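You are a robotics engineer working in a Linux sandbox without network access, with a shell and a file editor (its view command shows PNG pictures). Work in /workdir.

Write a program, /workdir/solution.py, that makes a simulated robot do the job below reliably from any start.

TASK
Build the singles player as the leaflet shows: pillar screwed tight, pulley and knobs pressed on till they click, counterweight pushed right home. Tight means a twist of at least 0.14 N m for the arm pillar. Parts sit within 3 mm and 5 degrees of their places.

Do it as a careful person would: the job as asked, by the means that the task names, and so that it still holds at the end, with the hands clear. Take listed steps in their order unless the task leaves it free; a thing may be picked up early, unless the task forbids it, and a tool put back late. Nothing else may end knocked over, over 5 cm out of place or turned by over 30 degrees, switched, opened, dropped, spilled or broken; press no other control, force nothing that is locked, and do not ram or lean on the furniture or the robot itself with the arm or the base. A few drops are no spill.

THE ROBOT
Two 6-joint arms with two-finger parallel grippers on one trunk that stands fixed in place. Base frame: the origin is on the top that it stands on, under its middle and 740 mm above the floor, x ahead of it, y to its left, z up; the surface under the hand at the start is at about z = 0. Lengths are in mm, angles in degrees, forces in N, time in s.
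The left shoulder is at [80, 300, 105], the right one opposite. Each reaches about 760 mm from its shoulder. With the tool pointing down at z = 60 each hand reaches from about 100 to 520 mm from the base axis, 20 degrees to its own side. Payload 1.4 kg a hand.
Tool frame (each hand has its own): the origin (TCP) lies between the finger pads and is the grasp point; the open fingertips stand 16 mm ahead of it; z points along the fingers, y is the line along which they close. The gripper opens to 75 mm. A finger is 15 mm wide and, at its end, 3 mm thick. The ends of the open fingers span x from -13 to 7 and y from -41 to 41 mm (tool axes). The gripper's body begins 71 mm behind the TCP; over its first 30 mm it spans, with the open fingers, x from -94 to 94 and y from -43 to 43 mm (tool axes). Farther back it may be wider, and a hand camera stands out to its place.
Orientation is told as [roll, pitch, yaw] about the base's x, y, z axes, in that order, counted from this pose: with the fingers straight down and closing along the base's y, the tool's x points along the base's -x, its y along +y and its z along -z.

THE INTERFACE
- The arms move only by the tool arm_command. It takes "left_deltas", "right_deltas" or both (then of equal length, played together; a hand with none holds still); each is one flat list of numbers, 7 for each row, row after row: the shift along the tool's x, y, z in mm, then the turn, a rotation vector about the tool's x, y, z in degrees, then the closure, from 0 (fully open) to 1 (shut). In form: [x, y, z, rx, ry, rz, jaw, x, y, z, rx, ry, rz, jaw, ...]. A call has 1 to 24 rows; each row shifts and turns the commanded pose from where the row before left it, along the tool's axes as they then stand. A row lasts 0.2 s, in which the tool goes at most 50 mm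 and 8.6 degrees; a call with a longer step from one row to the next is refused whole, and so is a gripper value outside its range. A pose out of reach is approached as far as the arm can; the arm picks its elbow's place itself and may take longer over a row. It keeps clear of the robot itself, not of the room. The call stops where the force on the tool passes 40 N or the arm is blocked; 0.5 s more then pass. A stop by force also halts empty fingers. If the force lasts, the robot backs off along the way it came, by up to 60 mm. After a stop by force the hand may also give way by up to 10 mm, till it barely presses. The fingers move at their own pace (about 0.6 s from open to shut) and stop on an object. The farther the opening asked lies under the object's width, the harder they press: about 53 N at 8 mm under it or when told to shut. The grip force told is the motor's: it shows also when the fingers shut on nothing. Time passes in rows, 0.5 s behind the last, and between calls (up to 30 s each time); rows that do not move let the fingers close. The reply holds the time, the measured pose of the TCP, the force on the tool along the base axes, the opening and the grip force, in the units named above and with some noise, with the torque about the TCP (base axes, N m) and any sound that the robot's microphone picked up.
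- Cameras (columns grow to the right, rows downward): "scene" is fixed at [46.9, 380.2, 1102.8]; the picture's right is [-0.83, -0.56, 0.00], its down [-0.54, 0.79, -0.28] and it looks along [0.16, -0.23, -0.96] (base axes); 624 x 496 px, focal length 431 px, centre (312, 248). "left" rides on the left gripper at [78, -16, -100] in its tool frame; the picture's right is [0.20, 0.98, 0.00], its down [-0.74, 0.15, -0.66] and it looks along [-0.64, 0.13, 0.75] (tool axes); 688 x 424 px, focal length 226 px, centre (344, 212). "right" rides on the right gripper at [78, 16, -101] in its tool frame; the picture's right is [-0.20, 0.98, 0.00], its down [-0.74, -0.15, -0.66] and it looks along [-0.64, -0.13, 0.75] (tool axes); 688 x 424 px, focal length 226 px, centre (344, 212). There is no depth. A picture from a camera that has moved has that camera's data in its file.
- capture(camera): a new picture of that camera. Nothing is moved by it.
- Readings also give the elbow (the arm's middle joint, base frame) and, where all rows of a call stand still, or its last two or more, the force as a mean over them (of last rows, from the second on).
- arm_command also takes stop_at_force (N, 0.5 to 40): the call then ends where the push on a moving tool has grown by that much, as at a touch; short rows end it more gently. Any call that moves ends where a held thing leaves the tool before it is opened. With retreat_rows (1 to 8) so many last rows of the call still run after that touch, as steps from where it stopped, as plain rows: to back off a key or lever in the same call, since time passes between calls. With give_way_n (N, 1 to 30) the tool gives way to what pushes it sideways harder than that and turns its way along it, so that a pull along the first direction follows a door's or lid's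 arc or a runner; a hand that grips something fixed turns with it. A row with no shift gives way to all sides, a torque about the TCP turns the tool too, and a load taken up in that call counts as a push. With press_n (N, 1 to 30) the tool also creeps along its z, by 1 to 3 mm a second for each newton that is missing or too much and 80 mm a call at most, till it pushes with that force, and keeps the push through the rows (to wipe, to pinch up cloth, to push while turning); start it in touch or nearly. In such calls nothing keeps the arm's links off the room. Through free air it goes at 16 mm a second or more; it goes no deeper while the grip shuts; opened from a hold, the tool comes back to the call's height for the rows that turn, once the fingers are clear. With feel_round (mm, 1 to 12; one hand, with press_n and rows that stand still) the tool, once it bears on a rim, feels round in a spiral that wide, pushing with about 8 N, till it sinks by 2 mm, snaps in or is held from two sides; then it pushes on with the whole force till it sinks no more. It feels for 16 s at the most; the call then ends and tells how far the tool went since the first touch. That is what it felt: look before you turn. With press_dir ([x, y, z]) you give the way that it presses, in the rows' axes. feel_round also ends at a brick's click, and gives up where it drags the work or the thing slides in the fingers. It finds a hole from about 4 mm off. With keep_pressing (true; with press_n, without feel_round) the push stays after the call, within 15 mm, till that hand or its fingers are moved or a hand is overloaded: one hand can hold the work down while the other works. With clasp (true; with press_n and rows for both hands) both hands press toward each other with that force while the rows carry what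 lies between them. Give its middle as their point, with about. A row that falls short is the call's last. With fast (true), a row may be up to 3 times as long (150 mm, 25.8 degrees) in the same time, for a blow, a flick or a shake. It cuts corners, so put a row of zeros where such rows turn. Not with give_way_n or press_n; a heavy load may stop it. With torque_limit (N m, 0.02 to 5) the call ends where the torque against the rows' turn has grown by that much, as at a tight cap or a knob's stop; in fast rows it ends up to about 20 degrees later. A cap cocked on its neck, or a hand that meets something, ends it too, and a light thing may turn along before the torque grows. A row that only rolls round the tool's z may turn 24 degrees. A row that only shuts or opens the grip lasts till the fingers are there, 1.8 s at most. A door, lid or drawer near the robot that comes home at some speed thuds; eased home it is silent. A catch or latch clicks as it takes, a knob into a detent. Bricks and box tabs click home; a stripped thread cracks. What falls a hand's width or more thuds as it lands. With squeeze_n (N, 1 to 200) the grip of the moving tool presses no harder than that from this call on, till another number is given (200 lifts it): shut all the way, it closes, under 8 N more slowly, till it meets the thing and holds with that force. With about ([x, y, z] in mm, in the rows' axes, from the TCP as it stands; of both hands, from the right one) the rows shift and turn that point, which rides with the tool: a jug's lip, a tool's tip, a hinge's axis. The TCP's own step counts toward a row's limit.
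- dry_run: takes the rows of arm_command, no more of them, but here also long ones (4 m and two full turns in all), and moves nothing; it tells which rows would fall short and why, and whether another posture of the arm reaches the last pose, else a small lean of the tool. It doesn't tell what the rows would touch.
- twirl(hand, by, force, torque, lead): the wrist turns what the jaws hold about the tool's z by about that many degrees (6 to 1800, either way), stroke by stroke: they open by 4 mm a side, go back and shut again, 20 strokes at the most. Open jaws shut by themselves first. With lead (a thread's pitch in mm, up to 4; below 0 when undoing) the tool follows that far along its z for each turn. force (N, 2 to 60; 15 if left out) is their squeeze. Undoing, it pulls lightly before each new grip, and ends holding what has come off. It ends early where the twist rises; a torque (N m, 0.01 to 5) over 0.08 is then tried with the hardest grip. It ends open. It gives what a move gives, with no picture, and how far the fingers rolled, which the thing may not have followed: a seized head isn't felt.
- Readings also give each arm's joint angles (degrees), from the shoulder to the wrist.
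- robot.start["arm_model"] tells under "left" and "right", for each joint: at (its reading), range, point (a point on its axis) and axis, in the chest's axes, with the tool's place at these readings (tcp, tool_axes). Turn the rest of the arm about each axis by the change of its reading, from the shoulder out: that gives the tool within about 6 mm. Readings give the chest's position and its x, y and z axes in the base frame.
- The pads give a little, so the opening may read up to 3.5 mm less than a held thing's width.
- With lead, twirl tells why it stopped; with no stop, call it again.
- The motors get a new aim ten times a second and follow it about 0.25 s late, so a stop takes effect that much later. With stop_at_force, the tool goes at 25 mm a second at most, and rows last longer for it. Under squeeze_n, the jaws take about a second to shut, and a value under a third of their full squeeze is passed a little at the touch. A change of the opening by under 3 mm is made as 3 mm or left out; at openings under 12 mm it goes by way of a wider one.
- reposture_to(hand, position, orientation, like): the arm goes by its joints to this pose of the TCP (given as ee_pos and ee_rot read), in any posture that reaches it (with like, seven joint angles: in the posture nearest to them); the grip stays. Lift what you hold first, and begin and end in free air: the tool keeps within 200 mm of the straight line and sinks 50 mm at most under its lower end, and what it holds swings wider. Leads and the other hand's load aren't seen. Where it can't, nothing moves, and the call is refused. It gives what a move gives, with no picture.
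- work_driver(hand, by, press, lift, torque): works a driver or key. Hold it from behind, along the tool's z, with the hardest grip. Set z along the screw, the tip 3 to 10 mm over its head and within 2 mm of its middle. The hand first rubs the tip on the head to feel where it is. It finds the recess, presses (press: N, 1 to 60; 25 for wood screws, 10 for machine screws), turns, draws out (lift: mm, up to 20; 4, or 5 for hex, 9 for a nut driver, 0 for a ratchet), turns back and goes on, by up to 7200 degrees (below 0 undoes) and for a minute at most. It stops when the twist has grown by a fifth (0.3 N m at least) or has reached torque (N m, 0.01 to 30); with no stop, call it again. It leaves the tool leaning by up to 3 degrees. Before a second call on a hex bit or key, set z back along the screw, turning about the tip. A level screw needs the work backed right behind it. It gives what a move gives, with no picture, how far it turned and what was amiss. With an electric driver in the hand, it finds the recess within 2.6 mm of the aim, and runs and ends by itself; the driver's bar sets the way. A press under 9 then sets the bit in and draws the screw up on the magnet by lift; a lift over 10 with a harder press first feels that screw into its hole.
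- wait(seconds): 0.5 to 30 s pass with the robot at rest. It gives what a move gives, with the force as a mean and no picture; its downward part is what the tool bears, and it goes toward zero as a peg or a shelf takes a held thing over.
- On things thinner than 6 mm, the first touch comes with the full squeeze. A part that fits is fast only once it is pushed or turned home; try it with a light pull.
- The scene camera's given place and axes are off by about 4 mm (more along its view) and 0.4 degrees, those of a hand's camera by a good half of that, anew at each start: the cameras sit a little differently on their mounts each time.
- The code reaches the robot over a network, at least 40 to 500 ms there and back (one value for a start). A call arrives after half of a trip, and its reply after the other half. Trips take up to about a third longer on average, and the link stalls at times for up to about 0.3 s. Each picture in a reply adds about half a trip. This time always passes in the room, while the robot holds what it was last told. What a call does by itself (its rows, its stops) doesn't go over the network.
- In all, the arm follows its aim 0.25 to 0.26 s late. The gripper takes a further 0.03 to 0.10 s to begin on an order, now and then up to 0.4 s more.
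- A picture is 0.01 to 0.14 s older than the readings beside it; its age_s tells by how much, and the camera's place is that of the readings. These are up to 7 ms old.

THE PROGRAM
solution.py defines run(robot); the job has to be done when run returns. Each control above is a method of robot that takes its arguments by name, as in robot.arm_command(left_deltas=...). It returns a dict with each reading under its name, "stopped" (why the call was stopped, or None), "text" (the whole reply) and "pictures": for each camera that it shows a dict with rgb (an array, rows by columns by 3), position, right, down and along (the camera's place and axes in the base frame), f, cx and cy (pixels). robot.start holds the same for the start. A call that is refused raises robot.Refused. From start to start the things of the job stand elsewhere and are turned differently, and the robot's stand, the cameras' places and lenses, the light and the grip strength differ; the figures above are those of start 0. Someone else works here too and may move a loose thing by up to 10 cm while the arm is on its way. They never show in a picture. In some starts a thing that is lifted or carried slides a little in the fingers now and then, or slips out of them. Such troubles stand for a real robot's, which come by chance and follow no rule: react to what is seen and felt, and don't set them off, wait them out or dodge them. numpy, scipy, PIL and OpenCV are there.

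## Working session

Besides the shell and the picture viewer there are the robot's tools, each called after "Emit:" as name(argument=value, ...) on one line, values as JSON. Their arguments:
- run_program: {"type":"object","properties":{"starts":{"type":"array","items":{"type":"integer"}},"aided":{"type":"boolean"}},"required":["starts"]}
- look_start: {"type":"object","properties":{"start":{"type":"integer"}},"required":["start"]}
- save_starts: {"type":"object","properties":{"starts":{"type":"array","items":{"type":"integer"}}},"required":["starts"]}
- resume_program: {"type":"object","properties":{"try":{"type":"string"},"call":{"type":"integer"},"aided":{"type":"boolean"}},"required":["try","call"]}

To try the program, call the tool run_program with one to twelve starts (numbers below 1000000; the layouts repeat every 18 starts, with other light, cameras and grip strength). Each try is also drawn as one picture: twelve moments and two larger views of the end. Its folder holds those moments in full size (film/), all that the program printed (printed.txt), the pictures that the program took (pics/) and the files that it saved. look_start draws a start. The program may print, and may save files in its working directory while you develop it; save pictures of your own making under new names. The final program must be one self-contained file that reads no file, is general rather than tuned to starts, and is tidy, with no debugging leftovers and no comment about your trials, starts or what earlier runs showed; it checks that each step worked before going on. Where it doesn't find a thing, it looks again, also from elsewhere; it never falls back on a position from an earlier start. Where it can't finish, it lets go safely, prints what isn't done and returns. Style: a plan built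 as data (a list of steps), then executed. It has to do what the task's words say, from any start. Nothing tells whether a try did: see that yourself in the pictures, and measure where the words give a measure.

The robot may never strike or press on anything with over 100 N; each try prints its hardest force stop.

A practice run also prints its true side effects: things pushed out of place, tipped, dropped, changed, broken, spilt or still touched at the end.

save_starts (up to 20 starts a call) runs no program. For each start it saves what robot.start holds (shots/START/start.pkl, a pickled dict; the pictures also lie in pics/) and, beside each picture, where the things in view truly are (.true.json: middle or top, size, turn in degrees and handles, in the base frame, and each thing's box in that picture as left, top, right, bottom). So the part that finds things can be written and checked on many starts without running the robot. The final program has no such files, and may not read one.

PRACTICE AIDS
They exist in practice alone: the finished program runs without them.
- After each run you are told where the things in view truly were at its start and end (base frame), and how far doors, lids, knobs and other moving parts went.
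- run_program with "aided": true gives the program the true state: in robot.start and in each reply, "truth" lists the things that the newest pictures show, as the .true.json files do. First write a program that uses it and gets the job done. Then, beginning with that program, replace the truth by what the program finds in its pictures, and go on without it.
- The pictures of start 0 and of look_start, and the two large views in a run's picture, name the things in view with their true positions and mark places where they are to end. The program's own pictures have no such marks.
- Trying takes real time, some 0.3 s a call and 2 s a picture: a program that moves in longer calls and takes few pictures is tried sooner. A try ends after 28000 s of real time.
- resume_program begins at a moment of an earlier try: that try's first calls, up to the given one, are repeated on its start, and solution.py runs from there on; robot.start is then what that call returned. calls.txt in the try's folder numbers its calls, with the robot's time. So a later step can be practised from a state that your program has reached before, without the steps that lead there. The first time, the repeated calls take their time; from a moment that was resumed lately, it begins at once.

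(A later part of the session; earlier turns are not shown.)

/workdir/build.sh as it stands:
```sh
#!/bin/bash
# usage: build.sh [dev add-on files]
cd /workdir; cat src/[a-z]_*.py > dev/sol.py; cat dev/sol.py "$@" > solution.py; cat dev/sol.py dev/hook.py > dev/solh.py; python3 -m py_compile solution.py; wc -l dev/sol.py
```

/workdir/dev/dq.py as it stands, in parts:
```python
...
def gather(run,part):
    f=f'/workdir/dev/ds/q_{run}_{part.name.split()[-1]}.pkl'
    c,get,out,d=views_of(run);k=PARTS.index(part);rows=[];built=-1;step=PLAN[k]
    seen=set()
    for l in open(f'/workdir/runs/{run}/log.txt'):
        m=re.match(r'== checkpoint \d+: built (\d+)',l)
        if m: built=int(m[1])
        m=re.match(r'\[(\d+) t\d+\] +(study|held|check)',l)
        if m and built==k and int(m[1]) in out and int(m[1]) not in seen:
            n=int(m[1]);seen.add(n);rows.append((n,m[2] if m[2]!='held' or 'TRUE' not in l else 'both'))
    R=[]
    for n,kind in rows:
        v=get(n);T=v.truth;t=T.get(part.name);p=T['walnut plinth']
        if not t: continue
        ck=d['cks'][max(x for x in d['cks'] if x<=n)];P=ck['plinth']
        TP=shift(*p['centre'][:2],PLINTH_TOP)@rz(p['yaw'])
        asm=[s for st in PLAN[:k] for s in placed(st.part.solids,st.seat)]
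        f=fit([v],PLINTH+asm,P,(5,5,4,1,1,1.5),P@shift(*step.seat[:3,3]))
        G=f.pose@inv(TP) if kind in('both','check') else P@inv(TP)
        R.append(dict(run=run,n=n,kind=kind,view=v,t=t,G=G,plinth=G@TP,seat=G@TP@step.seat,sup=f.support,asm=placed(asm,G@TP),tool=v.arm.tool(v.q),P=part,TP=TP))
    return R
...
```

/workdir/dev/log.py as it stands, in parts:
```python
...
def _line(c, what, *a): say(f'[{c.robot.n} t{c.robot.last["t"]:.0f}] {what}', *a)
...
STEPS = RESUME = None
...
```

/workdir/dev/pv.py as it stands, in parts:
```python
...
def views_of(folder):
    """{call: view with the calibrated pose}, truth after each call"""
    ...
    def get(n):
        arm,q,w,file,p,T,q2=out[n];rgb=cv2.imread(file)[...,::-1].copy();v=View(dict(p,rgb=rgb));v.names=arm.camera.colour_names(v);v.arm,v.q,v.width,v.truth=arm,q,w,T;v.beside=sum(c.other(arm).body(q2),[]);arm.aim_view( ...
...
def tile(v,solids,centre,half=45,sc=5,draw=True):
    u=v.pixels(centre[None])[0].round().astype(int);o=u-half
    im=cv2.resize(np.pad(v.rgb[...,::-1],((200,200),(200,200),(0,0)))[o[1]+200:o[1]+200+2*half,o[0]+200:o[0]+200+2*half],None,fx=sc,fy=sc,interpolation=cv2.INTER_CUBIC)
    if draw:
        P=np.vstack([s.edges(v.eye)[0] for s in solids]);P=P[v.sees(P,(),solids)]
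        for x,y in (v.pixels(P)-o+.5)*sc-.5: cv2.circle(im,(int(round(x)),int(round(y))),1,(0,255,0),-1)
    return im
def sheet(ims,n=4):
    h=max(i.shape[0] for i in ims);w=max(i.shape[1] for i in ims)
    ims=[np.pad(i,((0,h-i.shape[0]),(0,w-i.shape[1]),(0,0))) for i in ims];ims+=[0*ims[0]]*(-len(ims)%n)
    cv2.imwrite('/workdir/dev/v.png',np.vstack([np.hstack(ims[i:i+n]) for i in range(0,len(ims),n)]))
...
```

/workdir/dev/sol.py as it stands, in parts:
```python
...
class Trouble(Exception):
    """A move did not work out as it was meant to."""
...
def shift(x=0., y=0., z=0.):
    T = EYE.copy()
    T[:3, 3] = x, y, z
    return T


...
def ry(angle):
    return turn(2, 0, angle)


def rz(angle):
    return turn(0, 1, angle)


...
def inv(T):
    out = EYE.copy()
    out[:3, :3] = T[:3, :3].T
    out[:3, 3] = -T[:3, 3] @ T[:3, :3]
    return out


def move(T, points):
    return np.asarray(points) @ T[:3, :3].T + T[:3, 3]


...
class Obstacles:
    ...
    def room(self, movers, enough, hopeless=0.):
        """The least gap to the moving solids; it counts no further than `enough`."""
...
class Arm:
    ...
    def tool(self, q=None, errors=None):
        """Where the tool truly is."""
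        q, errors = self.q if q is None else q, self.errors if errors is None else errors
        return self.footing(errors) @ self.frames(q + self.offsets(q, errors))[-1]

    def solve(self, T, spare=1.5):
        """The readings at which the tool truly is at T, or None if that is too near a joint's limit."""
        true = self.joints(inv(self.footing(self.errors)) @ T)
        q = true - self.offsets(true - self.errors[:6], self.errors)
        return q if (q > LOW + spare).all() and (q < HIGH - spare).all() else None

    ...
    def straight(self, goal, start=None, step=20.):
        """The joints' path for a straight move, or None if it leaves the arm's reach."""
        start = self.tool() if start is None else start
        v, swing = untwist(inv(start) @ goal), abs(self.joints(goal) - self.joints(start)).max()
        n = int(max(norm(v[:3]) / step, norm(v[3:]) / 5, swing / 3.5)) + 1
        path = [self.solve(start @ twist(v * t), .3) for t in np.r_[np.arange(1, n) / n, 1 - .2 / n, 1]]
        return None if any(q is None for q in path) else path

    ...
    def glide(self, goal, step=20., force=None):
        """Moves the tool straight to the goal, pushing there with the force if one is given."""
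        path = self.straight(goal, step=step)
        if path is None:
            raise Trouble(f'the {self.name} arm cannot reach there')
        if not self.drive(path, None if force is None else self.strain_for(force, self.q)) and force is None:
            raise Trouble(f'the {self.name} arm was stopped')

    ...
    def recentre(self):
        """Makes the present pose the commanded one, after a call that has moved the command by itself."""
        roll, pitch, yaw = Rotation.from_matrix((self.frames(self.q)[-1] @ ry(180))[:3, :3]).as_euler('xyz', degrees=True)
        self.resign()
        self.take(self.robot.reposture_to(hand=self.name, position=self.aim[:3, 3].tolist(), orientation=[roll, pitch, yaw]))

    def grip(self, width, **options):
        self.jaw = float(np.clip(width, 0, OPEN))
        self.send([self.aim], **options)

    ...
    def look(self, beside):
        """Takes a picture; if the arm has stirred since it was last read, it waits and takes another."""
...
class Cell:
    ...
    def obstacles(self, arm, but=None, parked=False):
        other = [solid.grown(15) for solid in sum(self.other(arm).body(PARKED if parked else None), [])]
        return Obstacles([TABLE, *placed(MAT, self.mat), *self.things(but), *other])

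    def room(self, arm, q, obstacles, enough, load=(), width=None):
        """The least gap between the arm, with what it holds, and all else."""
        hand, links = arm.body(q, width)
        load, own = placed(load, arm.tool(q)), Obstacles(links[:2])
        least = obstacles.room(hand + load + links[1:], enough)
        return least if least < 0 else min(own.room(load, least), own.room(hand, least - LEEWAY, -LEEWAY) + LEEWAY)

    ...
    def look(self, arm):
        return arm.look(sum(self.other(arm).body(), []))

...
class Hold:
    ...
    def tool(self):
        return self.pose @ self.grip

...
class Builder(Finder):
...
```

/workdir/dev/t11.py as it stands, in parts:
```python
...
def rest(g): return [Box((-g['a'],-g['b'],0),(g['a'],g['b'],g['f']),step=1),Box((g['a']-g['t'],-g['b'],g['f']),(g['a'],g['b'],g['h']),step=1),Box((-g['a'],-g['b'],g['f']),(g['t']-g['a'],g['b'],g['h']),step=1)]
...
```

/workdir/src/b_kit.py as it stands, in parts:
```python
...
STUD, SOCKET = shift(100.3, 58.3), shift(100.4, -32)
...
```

```bash
cd /workdir; cat dev/drop.py; export OMP_NUM_THREADS=1 OPENBLAS_NUM_THREADS=1; (timeout 550 python3 dev/fall.py 0,1,2,3,4,5,6,8,9,10,11 1 3 > /tmp/f1.out 2>&1 & timeout 550 python3 dev/fall.py 0,1,2,3,4,5,6,8,9,10,11 8 3 > /tmp/f2.out 2>&1; wait); cat /tmp/f1.out /tmp/f2.out | cut -c1-200
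```

```text
# ======== development: lets parts fall on purpose to try the recovery
CAP = 750
_DROPS = {PLATTER: 2, PILLAR: 2, TONE_ARM: 1}; _ARMED = []; _RNG = []
_reach0 = Builder.reach
def _reach(c, arm, T, load=()):
    if not _RNG:
        _RNG.append(np.random.default_rng(int(abs(c.plinth[0, 3] * 1000))))
        _DROPS[[BEARING, HUB, PULLEY, IDLER, ADAPTER, REST, WEIGHT, VOLUME_KNOB, SPEED_KNOB][_RNG[0].integers(9)]] = 1
    part = _NOW[-1]
    if not len(load) or not _DROPS.get(part): return _reach0(c, arm, T, load)
    _DROPS[part] -= 1
    q = arm.solve(T, .5); c.park(c.other(arm)); path = joint_path(arm, c.route(arm, q, load), 36, 7)
    k = int(_RNG[0].integers(1, len(path)))
    if arm.drive(path[:k]):
        arm.jaw = arm.width + 8; arm.drive(path[k:k + 3]); arm.grip(0); arm.recentre()
    _line(c, 'DROPPED', part.name, k, 'of', len(path), _r(arm.tool()[:3, 3], 0)); raise Trouble('dropped on purpose')
Builder.reach = _reach
_NOW = []
def _carry2(c, step):
    _NOW.append(step.part); c.robot.checkpoint(c); c.t0 = c.robot.last['t']
    needs = {HUB: [0], PLATTER: [1], ADAPTER: [4], TONE_ARM: [6, 7], WEIGHT: [8]}.get(step.part, [])
    if any(PLAN[i] not in c.built for i in needs) or c.t0 > 3000: return print('LEFT OUT', step.part.name)
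    try: _carry0(c, step)
    except (_Skip, Trouble) as e:
        print('FAILED', step.part.name, e); say('FAILED', step.part.name, e)
        if c.held: raise Trouble('held')
Builder.carry_out = _carry2
1 platter hub att 1 (280,-100)R37/-53>L-53/38 (310,470)L38/-53>L-30/44>L-7/-7 (310,440)L37/-53>L-7/-7>L-53/38 19
1 motor pulley att 1 (258,381)L-38/36>L-7/-7 (392,18)R-15/-15>R38/-53 (433,-3)R-38/37>L-7/-7 8
1 motor pulley att 2 (220,410)L-53/37>L38/-53 (190,350)!! (430,110)!! 25
1 idler wheel att 1 (461,-49)L-45/29>L-7/-7 (368,462)L-8/-8>L38/-53 (422,442)L-8/-8>L38/-53 9
1 singles adapter att 1 (310,410)L38/-53>L15/15>L-53/38 (370,440)L37/-53>L15/15>L-53/38 (250,470)L38/-53>L0/0>L-53/38 28
1 arm pillar att 1 (270,-89)R-45/37>L-15/-15 (417,433)L-8/-8>L38/-53 (223,455)L38/-53 5
1 tone arm att 1 (399,451)!! (283,429)!! (459,421)!! 0
1 tone arm att 2 (310,80)!! (370,440)!! (400,440)!! 6
1 tone arm att 3 (277,61)!! (330,435)!! (458,459)!! 0
1 counterweight att 1 (289,-38)L-7/-7 (241,-67)L-8/-8 (404,478)L-7/-7 0
1 volume knob att 1 (451,49)R30/-15>L-53/38 (372,101)L-7/-7>L-45/45 (361,-72)R-8/-8>L-45/45 18
1 volume knob att 2 (400,50)L38/-53>R38/-53 (370,440)L38/-53>L-8/-8>L38/-53 (220,50)L38/-53>R38/-53 29
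1 speed knob att 1 (319,-102)L-45/45 (213,56)R38/-53 (241,469)L22/-52>L-7/-7 1
1 speed knob att 2 (400,440)!! (220,50)L-53/37>R-45/45 (310,-70)L-53/37>R-45/45 33
8 platter hub att 1 (280,-420)R37/-53>R-8/-8>R-53/38 (310,-450)R37/-53>R-8/-8>R-53/38 (430,-30)R38/-53>L-45/29>R-7/-7 25
8 motor pulley att 1 (338,-428)R-7/-7>R38/-53 (342,-428)R-7/-7>R38/-53 (302,91)R0/0>R38/-53 17
8 motor pulley att 2 (190,120)!! (250,60)R-52/37>R-7/-7>R38/-53 (280,-60)L-53/37>R-38/36>R-7/-7 39
8 idler wheel att 1 (437,-415)R-45/37>R-7/-7 (307,52)L36/-45>R-7/-7 (312,-382)R38/-53 2
8 singles adapter att 1 (400,-450)!! (460,-450)!! (430,-450)R38/-50>R0/0>R-53/38 21
8 arm pillar att 1 (325,-452)R-8/-8>R-38/52 (357,37)R-15/-15>L-38/52 (303,13)R0/0>L-38/52 18
8 tone arm att 1 (284,20)!! (404,40)!! (381,-3)!! 0
8 tone arm att 2 (310,-30)!! (250,-0)!! (430,90)!! 5
8 tone arm att 3 (403,19)!! (329,1)!! (431,-461)!! 0
8 counterweight att 1 (331,-448)R7/7 (313,-429)R-7/-7 (425,-412)R7/7 0
8 volume knob att 1 (457,-308)R29/-44>R-7/-7 (279,111)L38/-45>R-7/-7 (335,128)R38/-45>R-7/-7 3
8 volume knob att 2 (280,120)L38/-53>L29/-44>R-7/-7 (430,-390)R37/-53>R29/-52>R-7/-7 (400,-450)!! 32
8 speed knob att 1 (302,-447)R-15/0>R-45/45 (460,69)R-45/45 (436,-7)L-45/37>R-7/-7 6
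8 speed knob att 2 (460,-30)!! (430,90)L-53/37>R-45/45 (280,60)L-53/37>R-45/45 37
```

```bash
cd /workdir; cat > dev/drop_rest.py <<'E'

# ======== development: lets the rest fall on purpose to try the recovery
CAP = 500; STEPS = [7]; _LEFT = [1]
_reach0 = Builder.reach
def _reach(c, arm, T, load=()):
    if not len(load) or not _LEFT: return _reach0(c, arm, T, load)
    _LEFT.pop(); rng = np.random.default_rng(int(abs(c.plinth[0, 3] * 1000)))
    X = arm.tool() @ inv(c.held.grip); m = shift(*arm.tool()[:3, 3])
    for _ in range(30):
        a = rng.uniform(0, 360); goal = m @ shift(-10, 0, -12) @ rz(a) @ ry(32) @ rz(-a) @ inv(m) @ arm.tool()
        if arm.straight(goal) and c.room(arm, arm.solve(goal, .3), c.obstacles(arm), 8, load) >= 8: break
    arm.glide(goal); arm.grip(arm.width + 25); arm.grip(0); arm.recentre()
    _line(c, 'DROPPED'); raise Trouble('dropped on purpose')
Builder.reach = _reach
_clear0 = Builder.clear_hands
def _clear(c):
    for arm in c.arms:
        if arm.tool()[2, 3] < 200: c.look(arm)
    _clear0(c)
Builder.clear_hands = _clear
E
./build.sh dev/hook.py dev/log.py dev/drop_rest.py
```

```text
2293 dev/sol.py
```

Emit:
run_program(starts=[235,234,236,237,242,244,246,249], aided=true)

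```text
start 235: the program ran to its end; ended at 458 s after 253 calls; force stops 0; side effects: none; picture: runs/041_start235/film.png
truly, at the start (base frame, mm): walnut plinth middle [360.0, 252.0, 51.0], turned 10.0 degrees; brass bearing middle [112.0, 415.0, 5.0], turned -161.0 degrees; platter hub middle [148.0, 536.0, 10.0], turned 19.0 degrees; idler wheel middle [146.0, -56.0, 9.0], turned -134.0 degrees; spoked platter middle [393.0, 615.0, 13.0], turned 178.0 degrees; singles adapter middle [236.0, -54.0, 15.0], turned 39.0 degrees; arm rest middle [450.0, -85.0, 32.0], turned -90.0 degrees; tone arm middle [358.0, 61.0, 19.0], turned -90.0 degrees; counterweight middle [355.0, -15.0, 23.0], turned -90.0 degrees; motor pulley middle [269.0, 595.0, 16.0], turned -109.0 degrees; arm pillar middle [491.0, 22.0, 21.0], turned 170.0 degrees; speed knob middle [387.0, -129.0, 17.0], turned -100.0 degrees; volume knob middle [338.0, -107.0, 17.0], turned 48.0 degrees; blue work mat middle [355.0, 260.0, 7.0], turned -90.0 degrees; singles player leaflet middle [639.0, 277.0, 133.0], turned -90.0 degrees
truly, at the end (base frame, mm): walnut plinth middle [360.0, 252.0, 51.0], turned 10.0 degrees; brass bearing middle [112.0, 415.0, 5.0], turned -161.0 degrees; platter hub middle [148.0, 536.0, 10.0], turned 19.0 degrees; spoked platter middle [393.0, 615.0, 13.0], turned 178.0 degrees; singles adapter middle [236.0, -54.0, 15.0], turned 39.0 degrees; arm rest middle [464.0, 238.0, 70.0], turned 10.0 degrees; tone arm middle [358.0, 61.0, 19.0], turned -90.0 degrees; counterweight middle [355.0, -15.0, 23.0], turned -90.0 degrees; motor pulley middle [269.0, 595.0, 16.0], turned -109.0 degrees; arm pillar middle [491.0, 22.0, 21.0], turned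 170.0 degrees; speed knob middle [387.0, -129.0, 17.0], turned -100.0 degrees; volume knob middle [338.0, -107.0, 17.0], turned 48.0 degrees; blue work mat middle [355.0, 260.0, 7.0], turned -90.0 degrees
calls 253 pictures 52 wall 558 cpu 57 sim 457.6

start 234: the program ran to its end; ended at 394 s after 243 calls; force stops 0; side effects: none; picture: runs/041_start234/film.png
truly, at the start (base frame, mm): walnut plinth middle [340.0, 160.0, 51.0], turned -90.0 degrees; brass bearing middle [196.0, 175.0, 11.0], turned 63.0 degrees; idler wheel middle [207.0, -134.0, 17.0], turned 159.0 degrees; spoked platter middle [418.0, 526.0, 13.0], turned 24.0 degrees; singles adapter middle [146.0, 47.0, 7.0], turned -59.0 degrees; arm rest middle [450.0, -185.0, 32.0], turned -90.0 degrees; tone arm middle [358.0, -39.0, 19.0], turned -90.0 degrees; counterweight middle [355.0, -115.0, 23.0], turned -90.0 degrees; motor pulley middle [190.0, 457.0, 8.0], turned -87.0 degrees; arm pillar middle [492.0, -108.0, 21.0], turned 32.0 degrees; speed knob middle [337.0, -229.0, 17.0], turned -25.0 degrees; blue work mat middle [355.0, 160.0, 7.0], turned -90.0 degrees; singles player leaflet middle [644.0, 170.0, 133.0], turned -90.0 degrees
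truly, at the end (base frame, mm): walnut plinth middle [340.0, 160.0, 51.0], turned -90.0 degrees; brass bearing middle [196.0, 175.0, 11.0], turned 63.0 degrees; platter hub middle [140.0, 534.0, 10.0], turned -26.0 degrees; idler wheel middle [207.0, -134.0, 17.0], turned 159.0 degrees; spoked platter middle [418.0, 526.0, 13.0], turned 24.0 degrees; singles adapter middle [146.0, 47.0, 7.0], turned -59.0 degrees; arm rest middle [308.0, 60.0, 70.0], turned -90.0 degrees; tone arm middle [358.0, -39.0, 19.0], turned -90.0 degrees; counterweight middle [355.0, -115.0, 23.0], turned -90.0 degrees; motor pulley middle [190.0, 457.0, 8.0], turned -87.0 degrees; arm pillar middle [492.0, -108.0, 21.0], turned 32.0 degrees; speed knob middle [337.0, -229.0, 17.0], turned -25.0 degrees; volume knob middle [287.0, -237.0, 17.0], turned 62.0 degrees; blue work mat middle [355.0, 160.0, 7.0], turned -90.0 degrees
calls 243 pictures 48 wall 529 cpu 113 sim 393.7

start 236: the program ran to its end; ended at 839 s after 386 calls; force stops 0; side effects: none; picture: runs/041_start236/film.png
truly, at the start (base frame, mm): walnut plinth middle [290.0, -190.0, 51.0], turned -90.0 degrees; brass bearing middle [64.0, 72.0, 5.0], turned -5.0 degrees; platter hub middle [40.0, -159.0, 10.0], turned 174.0 degrees; idler wheel middle [182.0, -450.0, 17.0], turned -2.0 degrees; spoked platter middle [340.0, 103.0, 13.0], turned -54.0 degrees; singles adapter middle [-28.0, -349.0, 7.0], turned 111.0 degrees; arm rest middle [400.0, -535.0, 32.0], turned -90.0 degrees; tone arm middle [308.0, -389.0, 19.0], turned -90.0 degrees; counterweight middle [305.0, -465.0, 23.0], turned -90.0 degrees; motor pulley middle [157.0, 124.0, 16.0], turned -91.0 degrees; arm pillar middle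 [451.0, -459.0, 21.0], turned -139.0 degrees; speed knob middle [359.0, -527.0, 17.0], turned -34.0 degrees; volume knob middle [269.0, -518.0, 17.0], turned 19.0 degrees
truly, at the end (base frame, mm): walnut plinth middle [290.0, -190.0, 51.0], turned -90.0 degrees; brass bearing middle [64.0, 72.0, 5.0], turned -5.0 degrees; platter hub middle [40.0, -159.0, 10.0], turned 174.0 degrees; idler wheel middle [182.0, -450.0, 17.0], turned -2.0 degrees; spoked platter middle [340.0, 103.0, 13.0], turned -54.0 degrees; singles adapter middle [-28.0, -349.0, 7.0], turned 111.0 degrees; arm rest middle [368.0, -544.0, 14.0], turned -68.0 degrees; tone arm middle [308.0, -389.0, 19.0], turned -90.0 degrees; counterweight middle [305.0, -465.0, 23.0], turned -90.0 degrees; motor pulley middle [157.0, 124.0, 16.0], turned -91.0 degrees; arm pillar middle [451.0, -459.0, 21.0], turned -139.0 degrees; speed knob middle [359.0, -527.0, 17.0], turned -35.0 degrees; volume knob middle [269.0, -518.0, 17.0], turned 19.0 degrees; blue work mat middle [305.0, -190.0, 7.0], turned -90.0 degrees
T 149 rest no hand can take the arm rest to its seat
T 164 rest no hand can take the arm rest to its seat
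T 271 rest no hand can take the arm rest to its seat
T 381 rest no hand can take the arm rest to its seat
FAILED arm rest 
calls 386 pictures 99 wall 904 cpu 139 sim 839.2

start 237: the program ran to its end; ended at 370 s after 196 calls; force stops 0; side effects: none; picture: runs/041_start237/film.png
truly, at the start (base frame, mm): walnut plinth middle [277.0, 135.0, 51.0], turned 167.0 degrees; brass bearing middle [141.0, 356.0, 10.0], turned -169.0 degrees; platter hub middle [216.0, 367.0, 18.0], turned -124.0 degrees; idler wheel middle [220.0, -204.0, 17.0], turned 6.0 degrees; spoked platter middle [401.0, 446.0, 13.0], turned -70.0 degrees; singles adapter middle [162.0, -80.0, 15.0], turned 154.0 degrees; arm rest middle [400.0, -235.0, 32.0], turned -90.0 degrees; tone arm middle [308.0, -89.0, 19.0], turned -90.0 degrees; counterweight middle [305.0, -165.0, 23.0], turned -90.0 degrees; motor pulley middle [138.0, 464.0, 8.0], turned 88.0 degrees; arm pillar middle [447.0, -153.0, 21.0], turned 72.0 degrees; speed knob middle [424.0, -271.0, 17.0], turned -89.0 degrees; volume knob middle [286.0, -288.0, 17.0], turned 103.0 degrees; blue work mat middle [305.0, 110.0, 7.0], turned -90.0 degrees; singles player leaflet middle [582.0, 97.0, 133.0], turned -89.0 degrees
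truly, at the end (base frame, mm): walnut plinth middle [277.0, 135.0, 51.0], turned 167.0 degrees; brass bearing middle [141.0, 356.0, 10.0], turned -169.0 degrees; platter hub middle [216.0, 367.0, 18.0], turned -124.0 degrees; idler wheel middle [220.0, -204.0, 17.0], turned 6.0 degrees; spoked platter middle [401.0, 446.0, 13.0], turned -70.0 degrees; singles adapter middle [162.0, -80.0, 15.0], turned 154.0 degrees; arm rest middle [187.0, 189.0, 70.0], turned -13.0 degrees; tone arm middle [308.0, -89.0, 19.0], turned -90.0 degrees; counterweight middle [305.0, -165.0, 23.0], turned -90.0 degrees; motor pulley middle [138.0, 464.0, 8.0], turned 88.0 degrees; arm pillar middle [447.0, -153.0, 21.0], turned 72.0 degrees; speed knob middle [424.0, -271.0, 17.0], turned -89.0 degrees; volume knob middle [286.0, -288.0, 17.0], turned 103.0 degrees; blue work mat middle [305.0, 110.0, 7.0], turned -90.0 degrees
calls 196 pictures 45 wall 469 cpu 49 sim 369.9

start 242: the program ran to its end; ended at 350 s after 206 calls; force stops 0; side effects: none; picture: runs/041_start242/film.png
truly, at the start (base frame, mm): walnut plinth middle [308.0, -224.0, 51.0], turned 84.0 degrees; brass bearing middle [98.0, 98.0, 5.0], turned 152.0 degrees; platter hub middle [68.0, -115.0, 10.0], turned -80.0 degrees; idler wheel middle [250.0, -585.0, 17.0], turned -90.0 degrees; spoked platter middle [437.0, 101.0, 13.0], turned -170.0 degrees; singles adapter middle [211.0, -520.0, 15.0], turned 134.0 degrees; arm rest middle [450.0, -585.0, 32.0], turned -90.0 degrees; tone arm middle [474.0, -290.0, 19.0], turned -174.0 degrees; counterweight middle [355.0, -515.0, 23.0], turned -90.0 degrees; motor pulley middle [211.0, 89.0, 16.0], turned 117.0 degrees; arm pillar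 middle [483.0, -540.0, 21.0], turned 70.0 degrees; speed knob middle [332.0, -561.0, 17.0], turned 176.0 degrees; volume knob middle [248.0, -634.0, 17.0], turned -179.0 degrees; blue work mat middle [355.0, -240.0, 7.0], turned -90.0 degrees
truly, at the end (base frame, mm): walnut plinth middle [308.0, -224.0, 51.0], turned 84.0 degrees; idler wheel middle [250.0, -585.0, 17.0], turned -90.0 degrees; spoked platter middle [437.0, 101.0, 13.0], turned -170.0 degrees; singles adapter middle [211.0, -520.0, 15.0], turned 134.0 degrees; arm rest middle [350.0, -128.0, 70.0], turned 84.0 degrees; tone arm middle [474.0, -290.0, 19.0], turned -174.0 degrees; counterweight middle [355.0, -515.0, 23.0], turned -90.0 degrees; motor pulley middle [211.0, 89.0, 16.0], turned 117.0 degrees; arm pillar middle [483.0, -540.0, 21.0], turned 70.0 degrees; speed knob middle [332.0, -561.0, 17.0], turned 176.0 degrees; volume knob middle [248.0, -634.0, 17.0], turned -179.0 degrees; blue work mat middle [355.0, -240.0, 7.0], turned -90.0 degrees
calls 206 pictures 47 wall 410 cpu 49 sim 349.6

start 244: the program ran to its end; ended at 360 s after 246 calls; force stops 0; side effects: none; picture: runs/041_start244/film.png
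truly, at the start (base frame, mm): walnut plinth middle [306.0, 195.0, 51.0], turned -164.0 degrees; brass bearing middle [217.0, 371.0, 13.0], turned 16.0 degrees; platter hub middle [92.0, 477.0, 10.0], turned -178.0 degrees; idler wheel middle [185.0, -129.0, 13.0], turned -118.0 degrees; spoked platter middle [467.0, 504.0, 13.0], turned -105.0 degrees; singles adapter middle [245.0, -43.0, 15.0], turned 63.0 degrees; arm rest middle [450.0, -185.0, 32.0], turned -90.0 degrees; tone arm middle [418.0, -30.0, 19.0], turned -91.0 degrees; counterweight middle [355.0, -115.0, 23.0], turned -90.0 degrees; arm pillar middle [426.0, -127.0, 21.0], turned 60.0 degrees; speed knob middle [331.0, -230.0, 17.0], turned 41.0 degrees; volume knob middle [315.0, -185.0, 17.0], turned -90.0 degrees; blue work mat middle [355.0, 160.0, 7.0], turned -90.0 degrees; singles player leaflet middle [644.0, 153.0, 133.0], turned -90.0 degrees
truly, at the end (base frame, mm): walnut plinth middle [306.0, 195.0, 51.0], turned -164.0 degrees; brass bearing middle [217.0, 371.0, 13.0], turned 16.0 degrees; idler wheel middle [185.0, -129.0, 13.0], turned -118.0 degrees; spoked platter middle [467.0, 504.0, 13.0], turned -105.0 degrees; singles adapter middle [245.0, -43.0, 15.0], turned 63.0 degrees; arm rest middle [201.0, 198.0, 70.0], turned 16.0 degrees; tone arm middle [418.0, -30.0, 19.0], turned -91.0 degrees; counterweight middle [355.0, -115.0, 23.0], turned -90.0 degrees; motor pulley middle [227.0, 435.0, 16.0], turned 148.0 degrees; arm pillar middle [426.0, -127.0, 21.0], turned 60.0 degrees; speed knob middle [331.0, -230.0, 17.0], turned 41.0 degrees; volume knob middle [315.0, -185.0, 17.0], turned -90.0 degrees; blue work mat middle [355.0, 160.0, 7.0], turned -90.0 degrees
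calls 246 pictures 47 wall 440 cpu 48 sim 359.8

start 246: the program ran to its end; ended at 402 s after 226 calls; force stops 0; side effects: none; picture: runs/041_start246/film.png
truly, at the start (base frame, mm): walnut plinth middle [340.0, 160.0, 51.0], turned -90.0 degrees; brass bearing middle [212.0, 358.0, 13.0], turned 37.0 degrees; platter hub middle [214.0, 434.0, 18.0], turned 106.0 degrees; idler wheel middle [136.0, -60.0, 9.0], turned 37.0 degrees; spoked platter middle [423.0, 462.0, 13.0], turned 87.0 degrees; singles adapter middle [121.0, 206.0, 7.0], turned -19.0 degrees; arm rest middle [450.0, -185.0, 32.0], turned -90.0 degrees; tone arm middle [491.0, 103.0, 19.0], turned 179.0 degrees; counterweight middle [355.0, -115.0, 23.0], turned -90.0 degrees; motor pulley middle [267.0, 529.0, 16.0], turned -126.0 degrees; arm pillar middle [429.0, -66.0, 21.0], turned -131.0 degrees; speed knob middle [392.0, -223.0, 17.0], turned 83.0 degrees; volume knob middle [329.0, -240.0, 17.0], turned 126.0 degrees; blue work mat middle [355.0, 160.0, 7.0], turned -90.0 degrees; singles player leaflet middle [636.0, 189.0, 133.0], turned -92.0 degrees
truly, at the end (base frame, mm): walnut plinth middle [340.0, 160.0, 51.0], turned -90.0 degrees; platter hub middle [214.0, 434.0, 18.0], turned 106.0 degrees; idler wheel middle [136.0, -60.0, 9.0], turned 37.0 degrees; spoked platter middle [423.0, 462.0, 13.0], turned 87.0 degrees; singles adapter middle [121.0, 206.0, 7.0], turned -19.0 degrees; arm rest middle [308.0, 60.0, 70.0], turned -90.0 degrees; tone arm middle [491.0, 103.0, 19.0], turned 179.0 degrees; counterweight middle [355.0, -115.0, 23.0], turned -90.0 degrees; motor pulley middle [267.0, 529.0, 16.0], turned -126.0 degrees; arm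 pillar middle [426.0, -66.0, 21.0], turned -169.0 degrees; speed knob middle [392.0, -223.0, 17.0], turned 83.0 degrees; volume knob middle [329.0, -240.0, 17.0], turned 126.0 degrees; blue work mat middle [355.0, 160.0, 7.0], turned -90.0 degrees
calls 226 pictures 48 wall 528 cpu 47 sim 402.3

start 249: the program ran to its end; ended at 413 s after 273 calls; force stops 0; side effects: none; picture: runs/041_start249/film.png
truly, at the start (base frame, mm): walnut plinth middle [370.0, 135.0, 51.0], turned 0.0 degrees; brass bearing middle [207.0, 278.0, 13.0], turned -3.0 degrees; platter hub middle [251.0, 387.0, 18.0], turned -176.0 degrees; idler wheel middle [228.0, -154.0, 17.0], turned 100.0 degrees; spoked platter middle [468.0, 530.0, 13.0], turned 149.0 degrees; singles adapter middle [111.0, 138.0, 7.0], turned -62.0 degrees; arm rest middle [455.0, -163.0, 32.0], turned -90.0 degrees; tone arm middle [313.0, -20.0, 19.0], turned -96.0 degrees; counterweight middle [360.0, -93.0, 23.0], turned -90.0 degrees; motor pulley middle [104.0, 459.0, 8.0], turned -18.0 degrees; arm pillar middle [469.0, -120.0, 21.0], turned 120.0 degrees; speed knob middle [386.0, -134.0, 17.0], turned -135.0 degrees; volume knob middle [340.0, -217.0, 17.0], turned 124.0 degrees; blue work mat middle [361.0, 182.0, 7.0], turned -90.0 degrees; singles player leaflet middle [643.0, 50.0, 133.0], turned -91.0 degrees
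truly, at the end (base frame, mm): walnut plinth middle [370.0, 135.0, 51.0], turned 0.0 degrees; brass bearing middle [207.0, 278.0, 13.0], turned -3.0 degrees; platter hub middle [251.0, 387.0, 18.0], turned -176.0 degrees; spoked platter middle [468.0, 530.0, 13.0], turned 149.0 degrees; singles adapter middle [111.0, 138.0, 7.0], turned -62.0 degrees; arm rest middle [470.0, 103.0, 70.0], turned 0.0 degrees; tone arm middle [313.0, -20.0, 19.0], turned -96.0 degrees; counterweight middle [360.0, -93.0, 23.0], turned -90.0 degrees; arm pillar middle [469.0, -120.0, 21.0], turned 120.0 degrees; speed knob middle [386.0, -134.0, 17.0], turned -135.0 degrees; blue work mat middle [361.0, 182.0, 7.0], turned -90.0 degrees
calls 273 pictures 50 wall 530 cpu 51 sim 413.4
```

```bash
cd /workdir; for s in 235 234 236 237 242 244 246 249; do echo "== $s"; awk '/DROPPED/{f=1} f' runs/041_start$s/log.txt | grep -E "find|study|plan|TROUBLE|check|enter|grasp" | cut -c1-175 | sed 's/arm rest //; s/ q \[.*//' | head -14; done
```

```text
== 235
[126 t278] TROUBLE dropped on purpose
[140 t308] find 3 0.86 [445. -92.  16.] 90  TRUE [445.0, -97.0, 16.0] yaw -99.0 tilt 90
[145 t317] plan right to [160.   0.   0.] cost [1.2 1. ]
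[148 t323] study rest merit [0.89 0.83] change [  0.   -0.2  46.6 179.7  -0.1   0. ] at [ 445. -100.   16.] 90  TRUE [445.0, -97.0, 16.0] yaw -99.0 tilt 90
[175 t329] plan right to [270.   0.  16.] cost [0.6 0.3]
[178 t344] study rest merit [0.86 0.81] change [ 0.  -0.1  0.2  0.4  0.   0. ] at [445. -99.  16.] 90  TRUE [445.0, -97.0, 16.0] yaw -99.0 tilt 90
[181 t350] grasp right lean 8 width -0.3 miss [-0.6 -1.4  1.5  0.4  0.  -0.1]
[193 t367] study rest merit [0.92 0.88] change [0.  0.8 1.6 0.5 0.  0. ] at [250.   0.  16.] 90  TRUE [244.0, 2.0, 16.0] yaw -1.0 tilt 90
[196 t374] plan left final cost [1.2 0.8]
[200 t384] study rest merit [0.87 0.8 ] change [ 0.   0.2  2.5 -0.2  0.   0.1] at [247.   0.  16.] 90  TRUE [244.0, 2.0, 16.0] yaw -1.0 tilt 90
[205 t391] grasp left lean 37 width -0.3 miss [-0.4 -0.7  0.1 -0.3  0.  -0.1]
[225 t419] enter 0.0 of 11.7
[229 t424] check rest merit [0.64 0.6 ] [-0.1 -0.1  5.2 -0.1  0.4  0.1] fast False  TRUE rel[-0.4  0.2  0. ] yaw 10.0 tilt 180 plinth [360.0, 252.0] 10.0
[232 t429] check rest merit [0.62 0.53] [-0.5  0.   0.4 -0.2 -0.9  1.5] fast False  TRUE rel[-0.4  0.2  0. ] yaw 10.0 tilt 180 plinth [360.0, 252.0] 10.0
== 234
[128 t271] TROUBLE dropped on purpose
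[140 t293] find 3 0.83 [ 470. -198.   14.] 90  TRUE [470.0, -196.0, 14.0] yaw -83.0 tilt 90
[185 t303] plan right to [145. -18.   6.] cost [0.1 0.1]
[188 t315] study rest merit [0.78 0.74] change [-0.2  0.  -1.9  0.  -0.1  0. ] at [ 468. -198.   14.] 90  TRUE [470.0, -196.0, 14.0] yaw -83.0 tilt 90
[195 t323] grasp right lean 7 width -0.6 miss [ 1.1 -1.1 -1.2  0.2  0.3  0.3]
[207 t338] study rest merit [0.88 0.82] change [-0.1  0.   1.7  0.  -0.1  0. ] at [159. -30.   6.] 90  TRUE [161.0, -32.0, 6.0] yaw -128.0 tilt 90
[207 t338] plan right final cost [0.5 2.1]
[211 t348] study rest merit [0.81 0.76] change [ 3.3  0.  -4.2  0.  -0.8  0. ] at [158. -26.   6.] 90  TRUE [161.0, -32.0, 6.0] yaw -128.0 tilt 90
[215 t354] grasp right lean 38 width -0.6 miss [ 0.8 -0.4  0.7 -0.1  0.  -0.1]
[230 t373] enter 5.3 of 11.7
[239 t383] check rest merit [0.7  0.56] [ 0.1 -1.6  1.7 -1.6  0.2 -0.3] fast False  TRUE rel[-0.4  0.   0. ] yaw -90.0 tilt 0 plinth [340.0, 160.0] -90.0
== 236
[129 t277] TROUBLE dropped on purpose
[148 t324] find 4 0.78 [ 374. -542.   14.] 90  TRUE [368.0, -544.0, 14.0] yaw -68.0 tilt 90
[149 t324] TROUBLE no hand can take the arm rest to its seat
[163 t344] find 4 0.76 [ 374. -542.   14.] 90  TRUE [368.0, -544.0, 14.0] yaw -68.0 tilt 90
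[164 t344] TROUBLE no hand can take the arm rest to its seat
[218 t447] find 14 0.4 [-14. 402.   6.] 90  TRUE [368.0, -544.0, 14.0] yaw -68.0 tilt 90
[270 t548] find spoked platter 14 0.77 [340. 104.  13.] 0  TRUE [340.0, 103.0, 13.0] yaw -54.0 tilt 0
[270 t548] find tone arm 14 0.76 [ 367. -383.   19.] 0  TRUE [308.0, -389.0, 19.0] yaw -90.0 tilt 0
[270 t548] find platter hub 14 0.7 [  40. -159.    5.] 0  TRUE [40.0, -159.0, 10.0] yaw 174.0 tilt 0
[270 t548] find singles adapter 14 0.75 [ -30. -349.    7.] 0  TRUE [-28.0, -349.0, 7.0] yaw 111.0 tilt 0
[270 t548] find idler wheel 14 0.83 [ 183. -450.   17.] 0  TRUE [182.0, -450.0, 17.0] yaw -2.0 tilt 0
[270 t548] find brass bearing 14 0.82 [63. 73.  5.] 0  TRUE [64.0, 72.0, 5.0] yaw -5.0 tilt 0
[270 t548] find volume knob 14 0.79 [ 271. -518.   17.] 0  TRUE [269.0, -518.0, 17.0] yaw 19.0 tilt 0
[270 t548] find speed knob 14 0.79 [ 360. -526.   17.] 0  TRUE [359.0, -527.0, 17.0] yaw -35.0 tilt 0
== 237
[127 t268] TROUBLE dropped on purpose
[141 t287] find 4 0.76 [ 398. -221.   28.] 0  TRUE [397.0, -219.0, 32.0] yaw -89.0 tilt 0
[145 t301] plan right final cost [0.2 0.3]
[149 t308] study rest merit [0.92 0.87] change [-0.9 -3.1  0.   0.   0.  84.9] at [ 398. -217.   28.] 0  TRUE [397.0, -219.0, 32.0] yaw -89.0 tilt 0
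[153 t316] plan right final cost [0.1 0.3]
[156 t320] study rest merit [0.89 0.84] change [ 2.8  0.1  0.   0.  -0.1 -2.7] at [ 398. -220.   28.] 0  TRUE [397.0, -219.0, 32.0] yaw -89.0 tilt 0
[161 t326] grasp right lean 23 width -0.2 miss [ 0.4 -0.3 -0.2  0.   0.1 -0.1]
[188 t357] enter 0.8 of 11.7
[192 t361] check rest merit [0.79 0.75] [-0.3  0.1  0.3  0.2 -0.2  1.5] fast False  TRUE rel[-0.6 -0.4  0. ] yaw -13.0 tilt 0 plinth [277.0, 135.0] 167.0
== 242
[128 t247] TROUBLE dropped on purpose
[140 t270] find 3 0.8 [ 441. -542.   16.] 90  TRUE [434.0, -541.0, 16.0] yaw -63.0 tilt 90
[150 t270] plan right to [268. -21.  16.] cost [0.1 0. ]
[153 t276] study rest merit [0.82 0.73] change [ 0.   0.6 -0.3  0.3  0.   0. ] at [ 440. -542.   16.] 90  TRUE [434.0, -541.0, 16.0] yaw -63.0 tilt 90
[156 t281] grasp right lean 15 width -0.1 miss [-0.2 -0.6 -0.5 -0.3  0.2 -0.1]
[169 t297] study rest merit [0.77 0.65] change [ 0.   1.8 -1.7  0.3  0.   0. ] at [252. -30.  16.] 90  TRUE [244.0, -35.0, 16.0] yaw 31.0 tilt 90
[169 t297] plan left final cost [1.3 0.8]
[175 t311] study rest merit [0.85 0.77] change [ 0.  -0.5  1.4  0.3  0.   0. ] at [250. -30.  16.] 90  TRUE [244.0, -35.0, 16.0] yaw 31.0 tilt 90
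[179 t316] grasp left lean 37 width -0.1 miss [ 0.5 -0.4  0.3 -0.2  0.6  0.2]
[198 t337] enter -0.6 of 11.7
[202 t340] check rest merit [0.78 0.76] [-0.3 -1.   0.7 -0.3 -0.5  3. ] fast False  TRUE rel[-0.5  0.3  0. ] yaw 84.0 tilt 0 plinth [308.0, -224.0] 84.0
== 244
[123 t244] TROUBLE dropped on purpose
[139 t269] find 4 0.82 [ 423. -204.   14.] 90  TRUE [417.0, -204.0, 14.0] yaw -70.0 tilt 90
[188 t278] plan right to [298.  37.  14.] cost [0. 0.]
[191 t288] study rest merit [0.82 0.73] change [-1.2  0.   0.8  0.   0.1  0. ] at [ 422. -203.   14.] 90  TRUE [417.0, -204.0, 14.0] yaw -70.0 tilt 90
[195 t293] grasp right lean 7 width -0.4 miss [ 0.6  0.5  1.1 -0.7  0.2  0.2]
[208 t307] study rest merit [0.82 0.74] change [ 2.4  0.  -1.9  0.  -0.4  0. ] at [281.  29.  14.] 90  TRUE [275.0, 28.0, 14.0] yaw -70.0 tilt 90
[213 t313] plan left final cost [1.2 1. ]
[217 t324] study rest merit [0.78 0.67] change [-0.6  0.  -0.7  0.   0.3  0. ] at [282.  30.  14.] 90  TRUE [275.0, 28.0, 14.0] yaw -70.0 tilt 90
[220 t328] grasp left lean 37 width -0.4 miss [ 0.6 -0.4 -1.  -0.2  0.   0.2]
[238 t350] enter -3.5 of 11.7
[242 t353] check rest merit [0.71 0.64] [-0.3  0.2  0.5  0.1  0.3 -3.1] fast False  TRUE rel[-0.3  0.2  0. ] yaw 16.0 tilt 0 plinth [306.0, 195.0] -164.0
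== 246
[122 t253] TROUBLE dropped on purpose
[134 t273] find 3 0.86 [ 479. -197.   14.] 90  TRUE [483.0, -197.0, 14.0] yaw -94.0 tilt 90
[158 t283] plan right to [300. -31.  14.] cost [0.5 0.6]
[164 t296] study rest merit [0.87 0.83] change [0.9 0.  0.2 0.  0.  0. ] at [ 479. -196.   14.] 90  TRUE [483.0, -197.0, 14.0] yaw -94.0 tilt 90
[171 t305] grasp right lean 0 width -0.3 miss [-1.3 -0.1  0.3 -0.1 -0.3  0.1]
[184 t324] study rest merit [0.85 0.77] change [2.1 0.  0.2 0.  2.5 0. ] at [279. -33.  14.] 90  TRUE [275.0, -34.0, 14.0] yaw 89.0 tilt 90
[184 t324] plan right final cost [0.4 1.9]
[188 t333] study rest merit [0.81 0.72] change [-0.3  0.  -1.9  0.   0.6  0. ] at [281. -33.  14.] 90  TRUE [275.0, -34.0, 14.0] yaw 89.0 tilt 90
[194 t340] grasp right lean 37 width -0.6 miss [-1.   0.  -0.7 -0.2 -0.1  0.6]
[218 t387] enter 0.6 of 11.7
[222 t392] check rest merit [0.73 0.59] [-0.1 -1.4  1.2 -1.1 -0.1  0.9] fast False  TRUE rel[-0.4  0.   0. ] yaw -90.0 tilt 0 plinth [340.0, 160.0] -90.0
== 249
[127 t265] TROUBLE dropped on purpose
[138 t283] find 3 0.86 [ 461. -160.   14.] 90  TRUE [464.0, -160.0, 14.0] yaw -85.0 tilt 90
[197 t289] plan right to [ 265. -103.   14.] cost [0.  0.1]
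[200 t311] study rest merit [0.84 0.77] change [ 0.2  0.  -1.3  0.  -0.2  0. ] at [ 460. -160.   14.] 90  TRUE [464.0, -160.0, 14.0] yaw -85.0 tilt 90
[203 t316] grasp right lean 15 width -0.7 miss [ 1.1  0.   0.1  0.1  0.  -0.1]
[217 t335] study rest merit [0.88 0.86] change [ 0.8  0.  -1.2  0.  -1.1  0. ] at [249. -90.  14.] 90  TRUE [247.0, -88.0, 14.0] yaw 50.0 tilt 90
[218 t335] plan right final cost [1.2 0.9]
[221 t340] study rest merit [0.86 0.8 ] change [-0.2  0.  -1.6  0.   0.5  0. ] at [251. -91.  14.] 90  TRUE [247.0, -88.0, 14.0] yaw 50.0 tilt 90
[230 t350] grasp right lean 37 width -0.3 miss [ 1.7  0.8 -1.3  0.3  0.5 -0.3]
[247 t374] enter -0.9 of 11.7
[251 t378] check rest merit [0.7  0.69] [ 1.1  0.6  3.   0.  -0.3 -4.5] fast False  TRUE rel[-0.4  0.   0. ] yaw 0.0 tilt 0 plinth [370.0, 135.0] 0.0
[257 t392] check rest merit [0.66 0.75] [ 0.1  0.  -0.2 -0.1 -0.3 -1.2] fast False  TRUE rel[-0.4  0.   0. ] yaw 0.0 tilt 0 plinth [370.0, 135.0] 0.0
[262 t398] grasp left lean 15 width -0.2 miss [ 0.9  0.9  0.2  0.6  0.4 -0.2]
[270 t407] check rest merit [0.67 0.76] [ 0.1 -0.3  0.3 -0.1  0.1 -1. ] fast True  TRUE rel[-0.4  0.   0. ] yaw 0.0 tilt 0 plinth [370.0, 135.0] 0.0
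```

```bash
cd /workdir; sed -n '/^class View/,$p' src/c_sight.py | head -150; cat > dev/fk.py <<'E'
from pv import *
import re
ims=[]
for s in (235,234,242,244,246,249):
    run=f'041_start{s}'; c,get,out,d=views_of(run)
    log=open(f'/workdir/runs/{run}/log.txt').read().split('DROPPED')[1]
    for m in re.finditer(r'\[(\d+) t\d+\] (study|check) rest.*?(at \[(.*?)\] (\d+)|fast)',log):
        n=int(m[1]); v=get(n)
        if m[2]=='study' and int(m[5])<45: continue
        p=np.array(m[4].split(),float) if m[2]=='study' else move(c.plinth@SOCKET,[0,0,30])
        im=tile(v,[],p,55,2,False); cv2.putText(im,f'{s} {n}',(3,14),0,.5,(0,255,255),1); ims.append(im)
sheet(ims,7)
E
cd dev; export OMP_NUM_THREADS=1 OPENBLAS_NUM_THREADS=1; python3 fk.py
```

```text
class View:
    """A picture with its camera's pose and the parts of the robot that screen it."""

    def __init__(self, picture):
        self.rgb, self.T = picture['rgb'], camera_pose(picture)
        self.lab = cv2.cvtColor(self.rgb.astype(np.float32) / 255, cv2.COLOR_RGB2Lab)
        self.focal, self.centre = picture['f'], np.array([picture['cx'], picture['cy']]) - .5
        self.size = np.array(self.rgb.shape[1::-1])
        self.names, self.screens = None, []

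    @property
    def eye(self):
        return self.T[:3, 3]

    def pixels(self, points):
        p = unmove(self.T, points)
        return self.centre + self.focal * p[..., :2] / np.maximum(p[..., 2:], 1e-3)

    def rays(self, pixels):
        flat = (pixels - self.centre) / self.focal
        return np.concatenate([flat, np.ones_like(flat[..., :1])], -1) @ self.T[:3, :3].T

    def sees(self, points, screens=(), own=()):
        pixels = self.pixels(points)
        seen = np.flatnonzero(((pixels > 3) & (pixels < self.size - 4)).all(1))
        for solids, grow in ((own, 0), ([*self.screens, *screens], 1.3)):
            for solid in self.in_line(solids, points[seen]):
                seen = seen[~solid.hides(self.eye, points[seen], grow)]
        return np.bincount(seen, minlength=len(points)) > 0

    def in_line(self, solids, points):
        """Those solids that may lie between the eye and the points."""
        if not len(solids) or not len(points):
            return []
        to = np.array([solid.centre for solid in solids]) - self.eye
        middle = points.mean(0)
        ray = middle - self.eye
        share = np.clip(to @ ray / (ray @ ray), 0, 1)
        near = norm(to - share[:, None] * ray) < norm(points - middle).max() + 2 + np.array([s.radius for s in solids])
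        return itertools.compress(solids, near)

    def evidence(self, colour, against, stride):
        """Far points behind a grid of pixels, with +1 where the colour shows and -1 where it plainly doesn't."""
        v, u = np.mgrid[stride // 2:self.size[1]:stride, stride // 2:self.size[0]:stride].reshape(2, -1)
        names = self.names[v, u]
        votes = 1. * (names == NAMES.index(colour)) - np.isin(names, [NAMES.index(name) for name in against])
        far = self.eye + 3000 * self.rays(np.c_[u, v])
        on_table = TABLE.hides(self.eye, far) | (colour == 'white')
        keep = (votes != 0) & on_table & self.sees(self.eye + (far - self.eye) * .3)
        return far[keep], votes[keep]

    def contrast(self, solids, screens):
        """How much more the solids' colours show inside their outline than round it; None if they are out of sight."""
        dots = dots_of(solids)
        corners = self.pixels(dots)
        low, high = np.clip([corners.min(0) - 9, corners.max(0) + 9], 0, self.size - 1).astype(int)
        stride = int(np.sqrt(np.prod(high - low)) / 45) + 1
        v, u = np.mgrid[low[1]:high[1]:stride, low[0]:high[0]:stride].reshape(2, -1)
        rays, likeness = unit(self.rays(np.c_[u, v])), LIKENESS[self.names[v, u]]
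        near, far = self.eye + rays * norm(dots.mean(0) - self.eye), self.eye + 3000 * rays
        inside, close, around = (np.array([solid.hides(self.eye, far, grow) for solid in solids]) for grow in (-1, 2, 7))
        own = np.array([likeness[:, NAMES.index(solid.colour)] for solid in solids])
        shown = inside.any(0) & self.sees(near, screens)
        beside = around.any(0) & ~close.any(0) & self.sees(near)
        if shown.sum() < max(8, .3 * inside.any(0).sum()) or beside.sum() < 8:
            return None
        return (own * inside).max(0)[shown].mean() - (own * around).max(0)[beside].mean()

    def darkness(self, X, screens):
        """How much darker the middle of the face at X, which looks along -z, is than the rest; None if it is hidden."""
        points = move(X, np.vstack([circle(radius, 0, 8) for radius in (1, 2.5, 6)]))
        if unit(X[:3, 3] - self.eye) @ X[:3, 2] < .4 or not self.sees(points, screens).all():
            return None
        u, v = self.pixels(points).round().astype(int).T
        light = self.rgb[v, u].mean(1) + 4
        return 1 - np.sort(light[:16])[3] / np.median(light[16:])

    def steps(self, pixels, along, across, reach):
        """Where the colour steps, looking across an edge from each pixel, and how much each step counts."""
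        offsets = np.arange(-reach - 1, reach + 1.01, .5)
        grid = pixels[:, None] + offsets[:, None] * across[:, None]
        colours = sum(cv2.remap(self.lab, np.float32(grid + side * along[:, None]), None, cv2.INTER_CUBIC,
                                borderMode=cv2.BORDER_REPLICATE) for side in (-1, 0, 1)) / 3
        slope = norm((colours[:, 2:] - colours[:, :-2]) * (1, 1.5, 1.5))
        before, here, after = slope[:, :-2], slope[:, 1:-1], slope[:, 2:]
        peak = (here >= before) & (here > after) & (here > 1.5)
        where = offsets[2:-2] + peak * .25 * (before - after) / np.minimum(before - 2 * here + after, -1e-6)
        return where, peak * here ** 2.5 / (here ** 2 + 36)


@dataclass
class Fit:
    pose: np.ndarray
    support: float      # the share of the model's visible edges that the pictures show
    count: int          # how many points of its edges were in view
    info: np.ndarray    # how firmly the pictures fix the pose


def fit(views, solids, X, spread, about=None, rounds=COARSE, screens=(), swell=1e-4):
    """Moves a model from the pose X till its edges lie on those in the pictures.

    `spread` tells how far it may shift and turn along the axes of the frame `about`,
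    and `swell` by what share the thing may look larger or smaller than its model.
    """
    about = shift(*move(X, solids[0].middle)) if about is None else about
    prior, total, change = np.diag(1 / np.square([*spread, swell])), np.zeros(7), np.zeros(7)
    for blur in rounds:
        found, model = [], placed(solids, X)
        for view in views:
            points, ways = (np.vstack(a) for a in zip(*(solid.edges(view.eye) for solid in model)))
            seen = view.sees(points, screens, model)
            if seen.sum() < 5:
                continue
            points, pixels = points[seen], view.pixels(points[seen])
            along = unit(view.pixels(points + .1 * ways[seen]) - pixels)
            across = np.c_[-along[:, 1], along[:, 0]]
            p = unmove(view.T, points)
            pull = np.c_[across, -(across * p[:, :2]).sum(1) / p[:, 2]] * view.focal / p[:, 2:]
            pull = pull @ view.T[:3, :3].T
            growth = (pull * (points - move(X, solids[0].middle))).sum(1)
            pull = pull @ about[:3, :3]
            found.append((np.c_[pull, np.radians(np.cross(unmove(about, points), pull)), growth],
                          *view.steps(pixels, along, across, np.ceil(2.5 * blur))))
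        if not found:
            return Fit(X, 0., 0, np.zeros((6, 6)))
        J, where, worth = (np.vstack(a) for a in zip(*found))
        change[:6] = 0
        for _ in range(4):
            weights = worth * np.exp(-.5 * np.square((where - (J @ change)[:, None]) / blur))
            mass = weights.sum(1)
            sure = mass / (mass + .5)
            weighted = J.T * sure / (4 * blur ** 2)
            misses = (weights * where).sum(1) / (mass + 1e-9)
            change = np.linalg.solve(weighted @ J + prior, weighted @ misses - prior @ total)
        total[:6] += change[:6]
        X = about @ twist(change[:6]) @ inv(about) @ X
    return Fit(X, sure.mean(), len(sure), (weighted @ J)[:6, :6])


def best_of(score, start, spread, rounds=9, tries=50):
    """Where the score is highest, by a shrinking random search."""
    random = np.random.default_rng(0)
    best, spread = np.array([start], float), np.array(spread, float)
    for _ in range(rounds):
        guesses = np.vstack([best, best.mean(0) + spread * random.normal(size=(tries, len(spread)))])
        best = guesses[np.argsort([-score(guess) for guess in guesses])[:8]]
        spread = .4 * spread + .6 * best.std(0)
    return best[0]
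```

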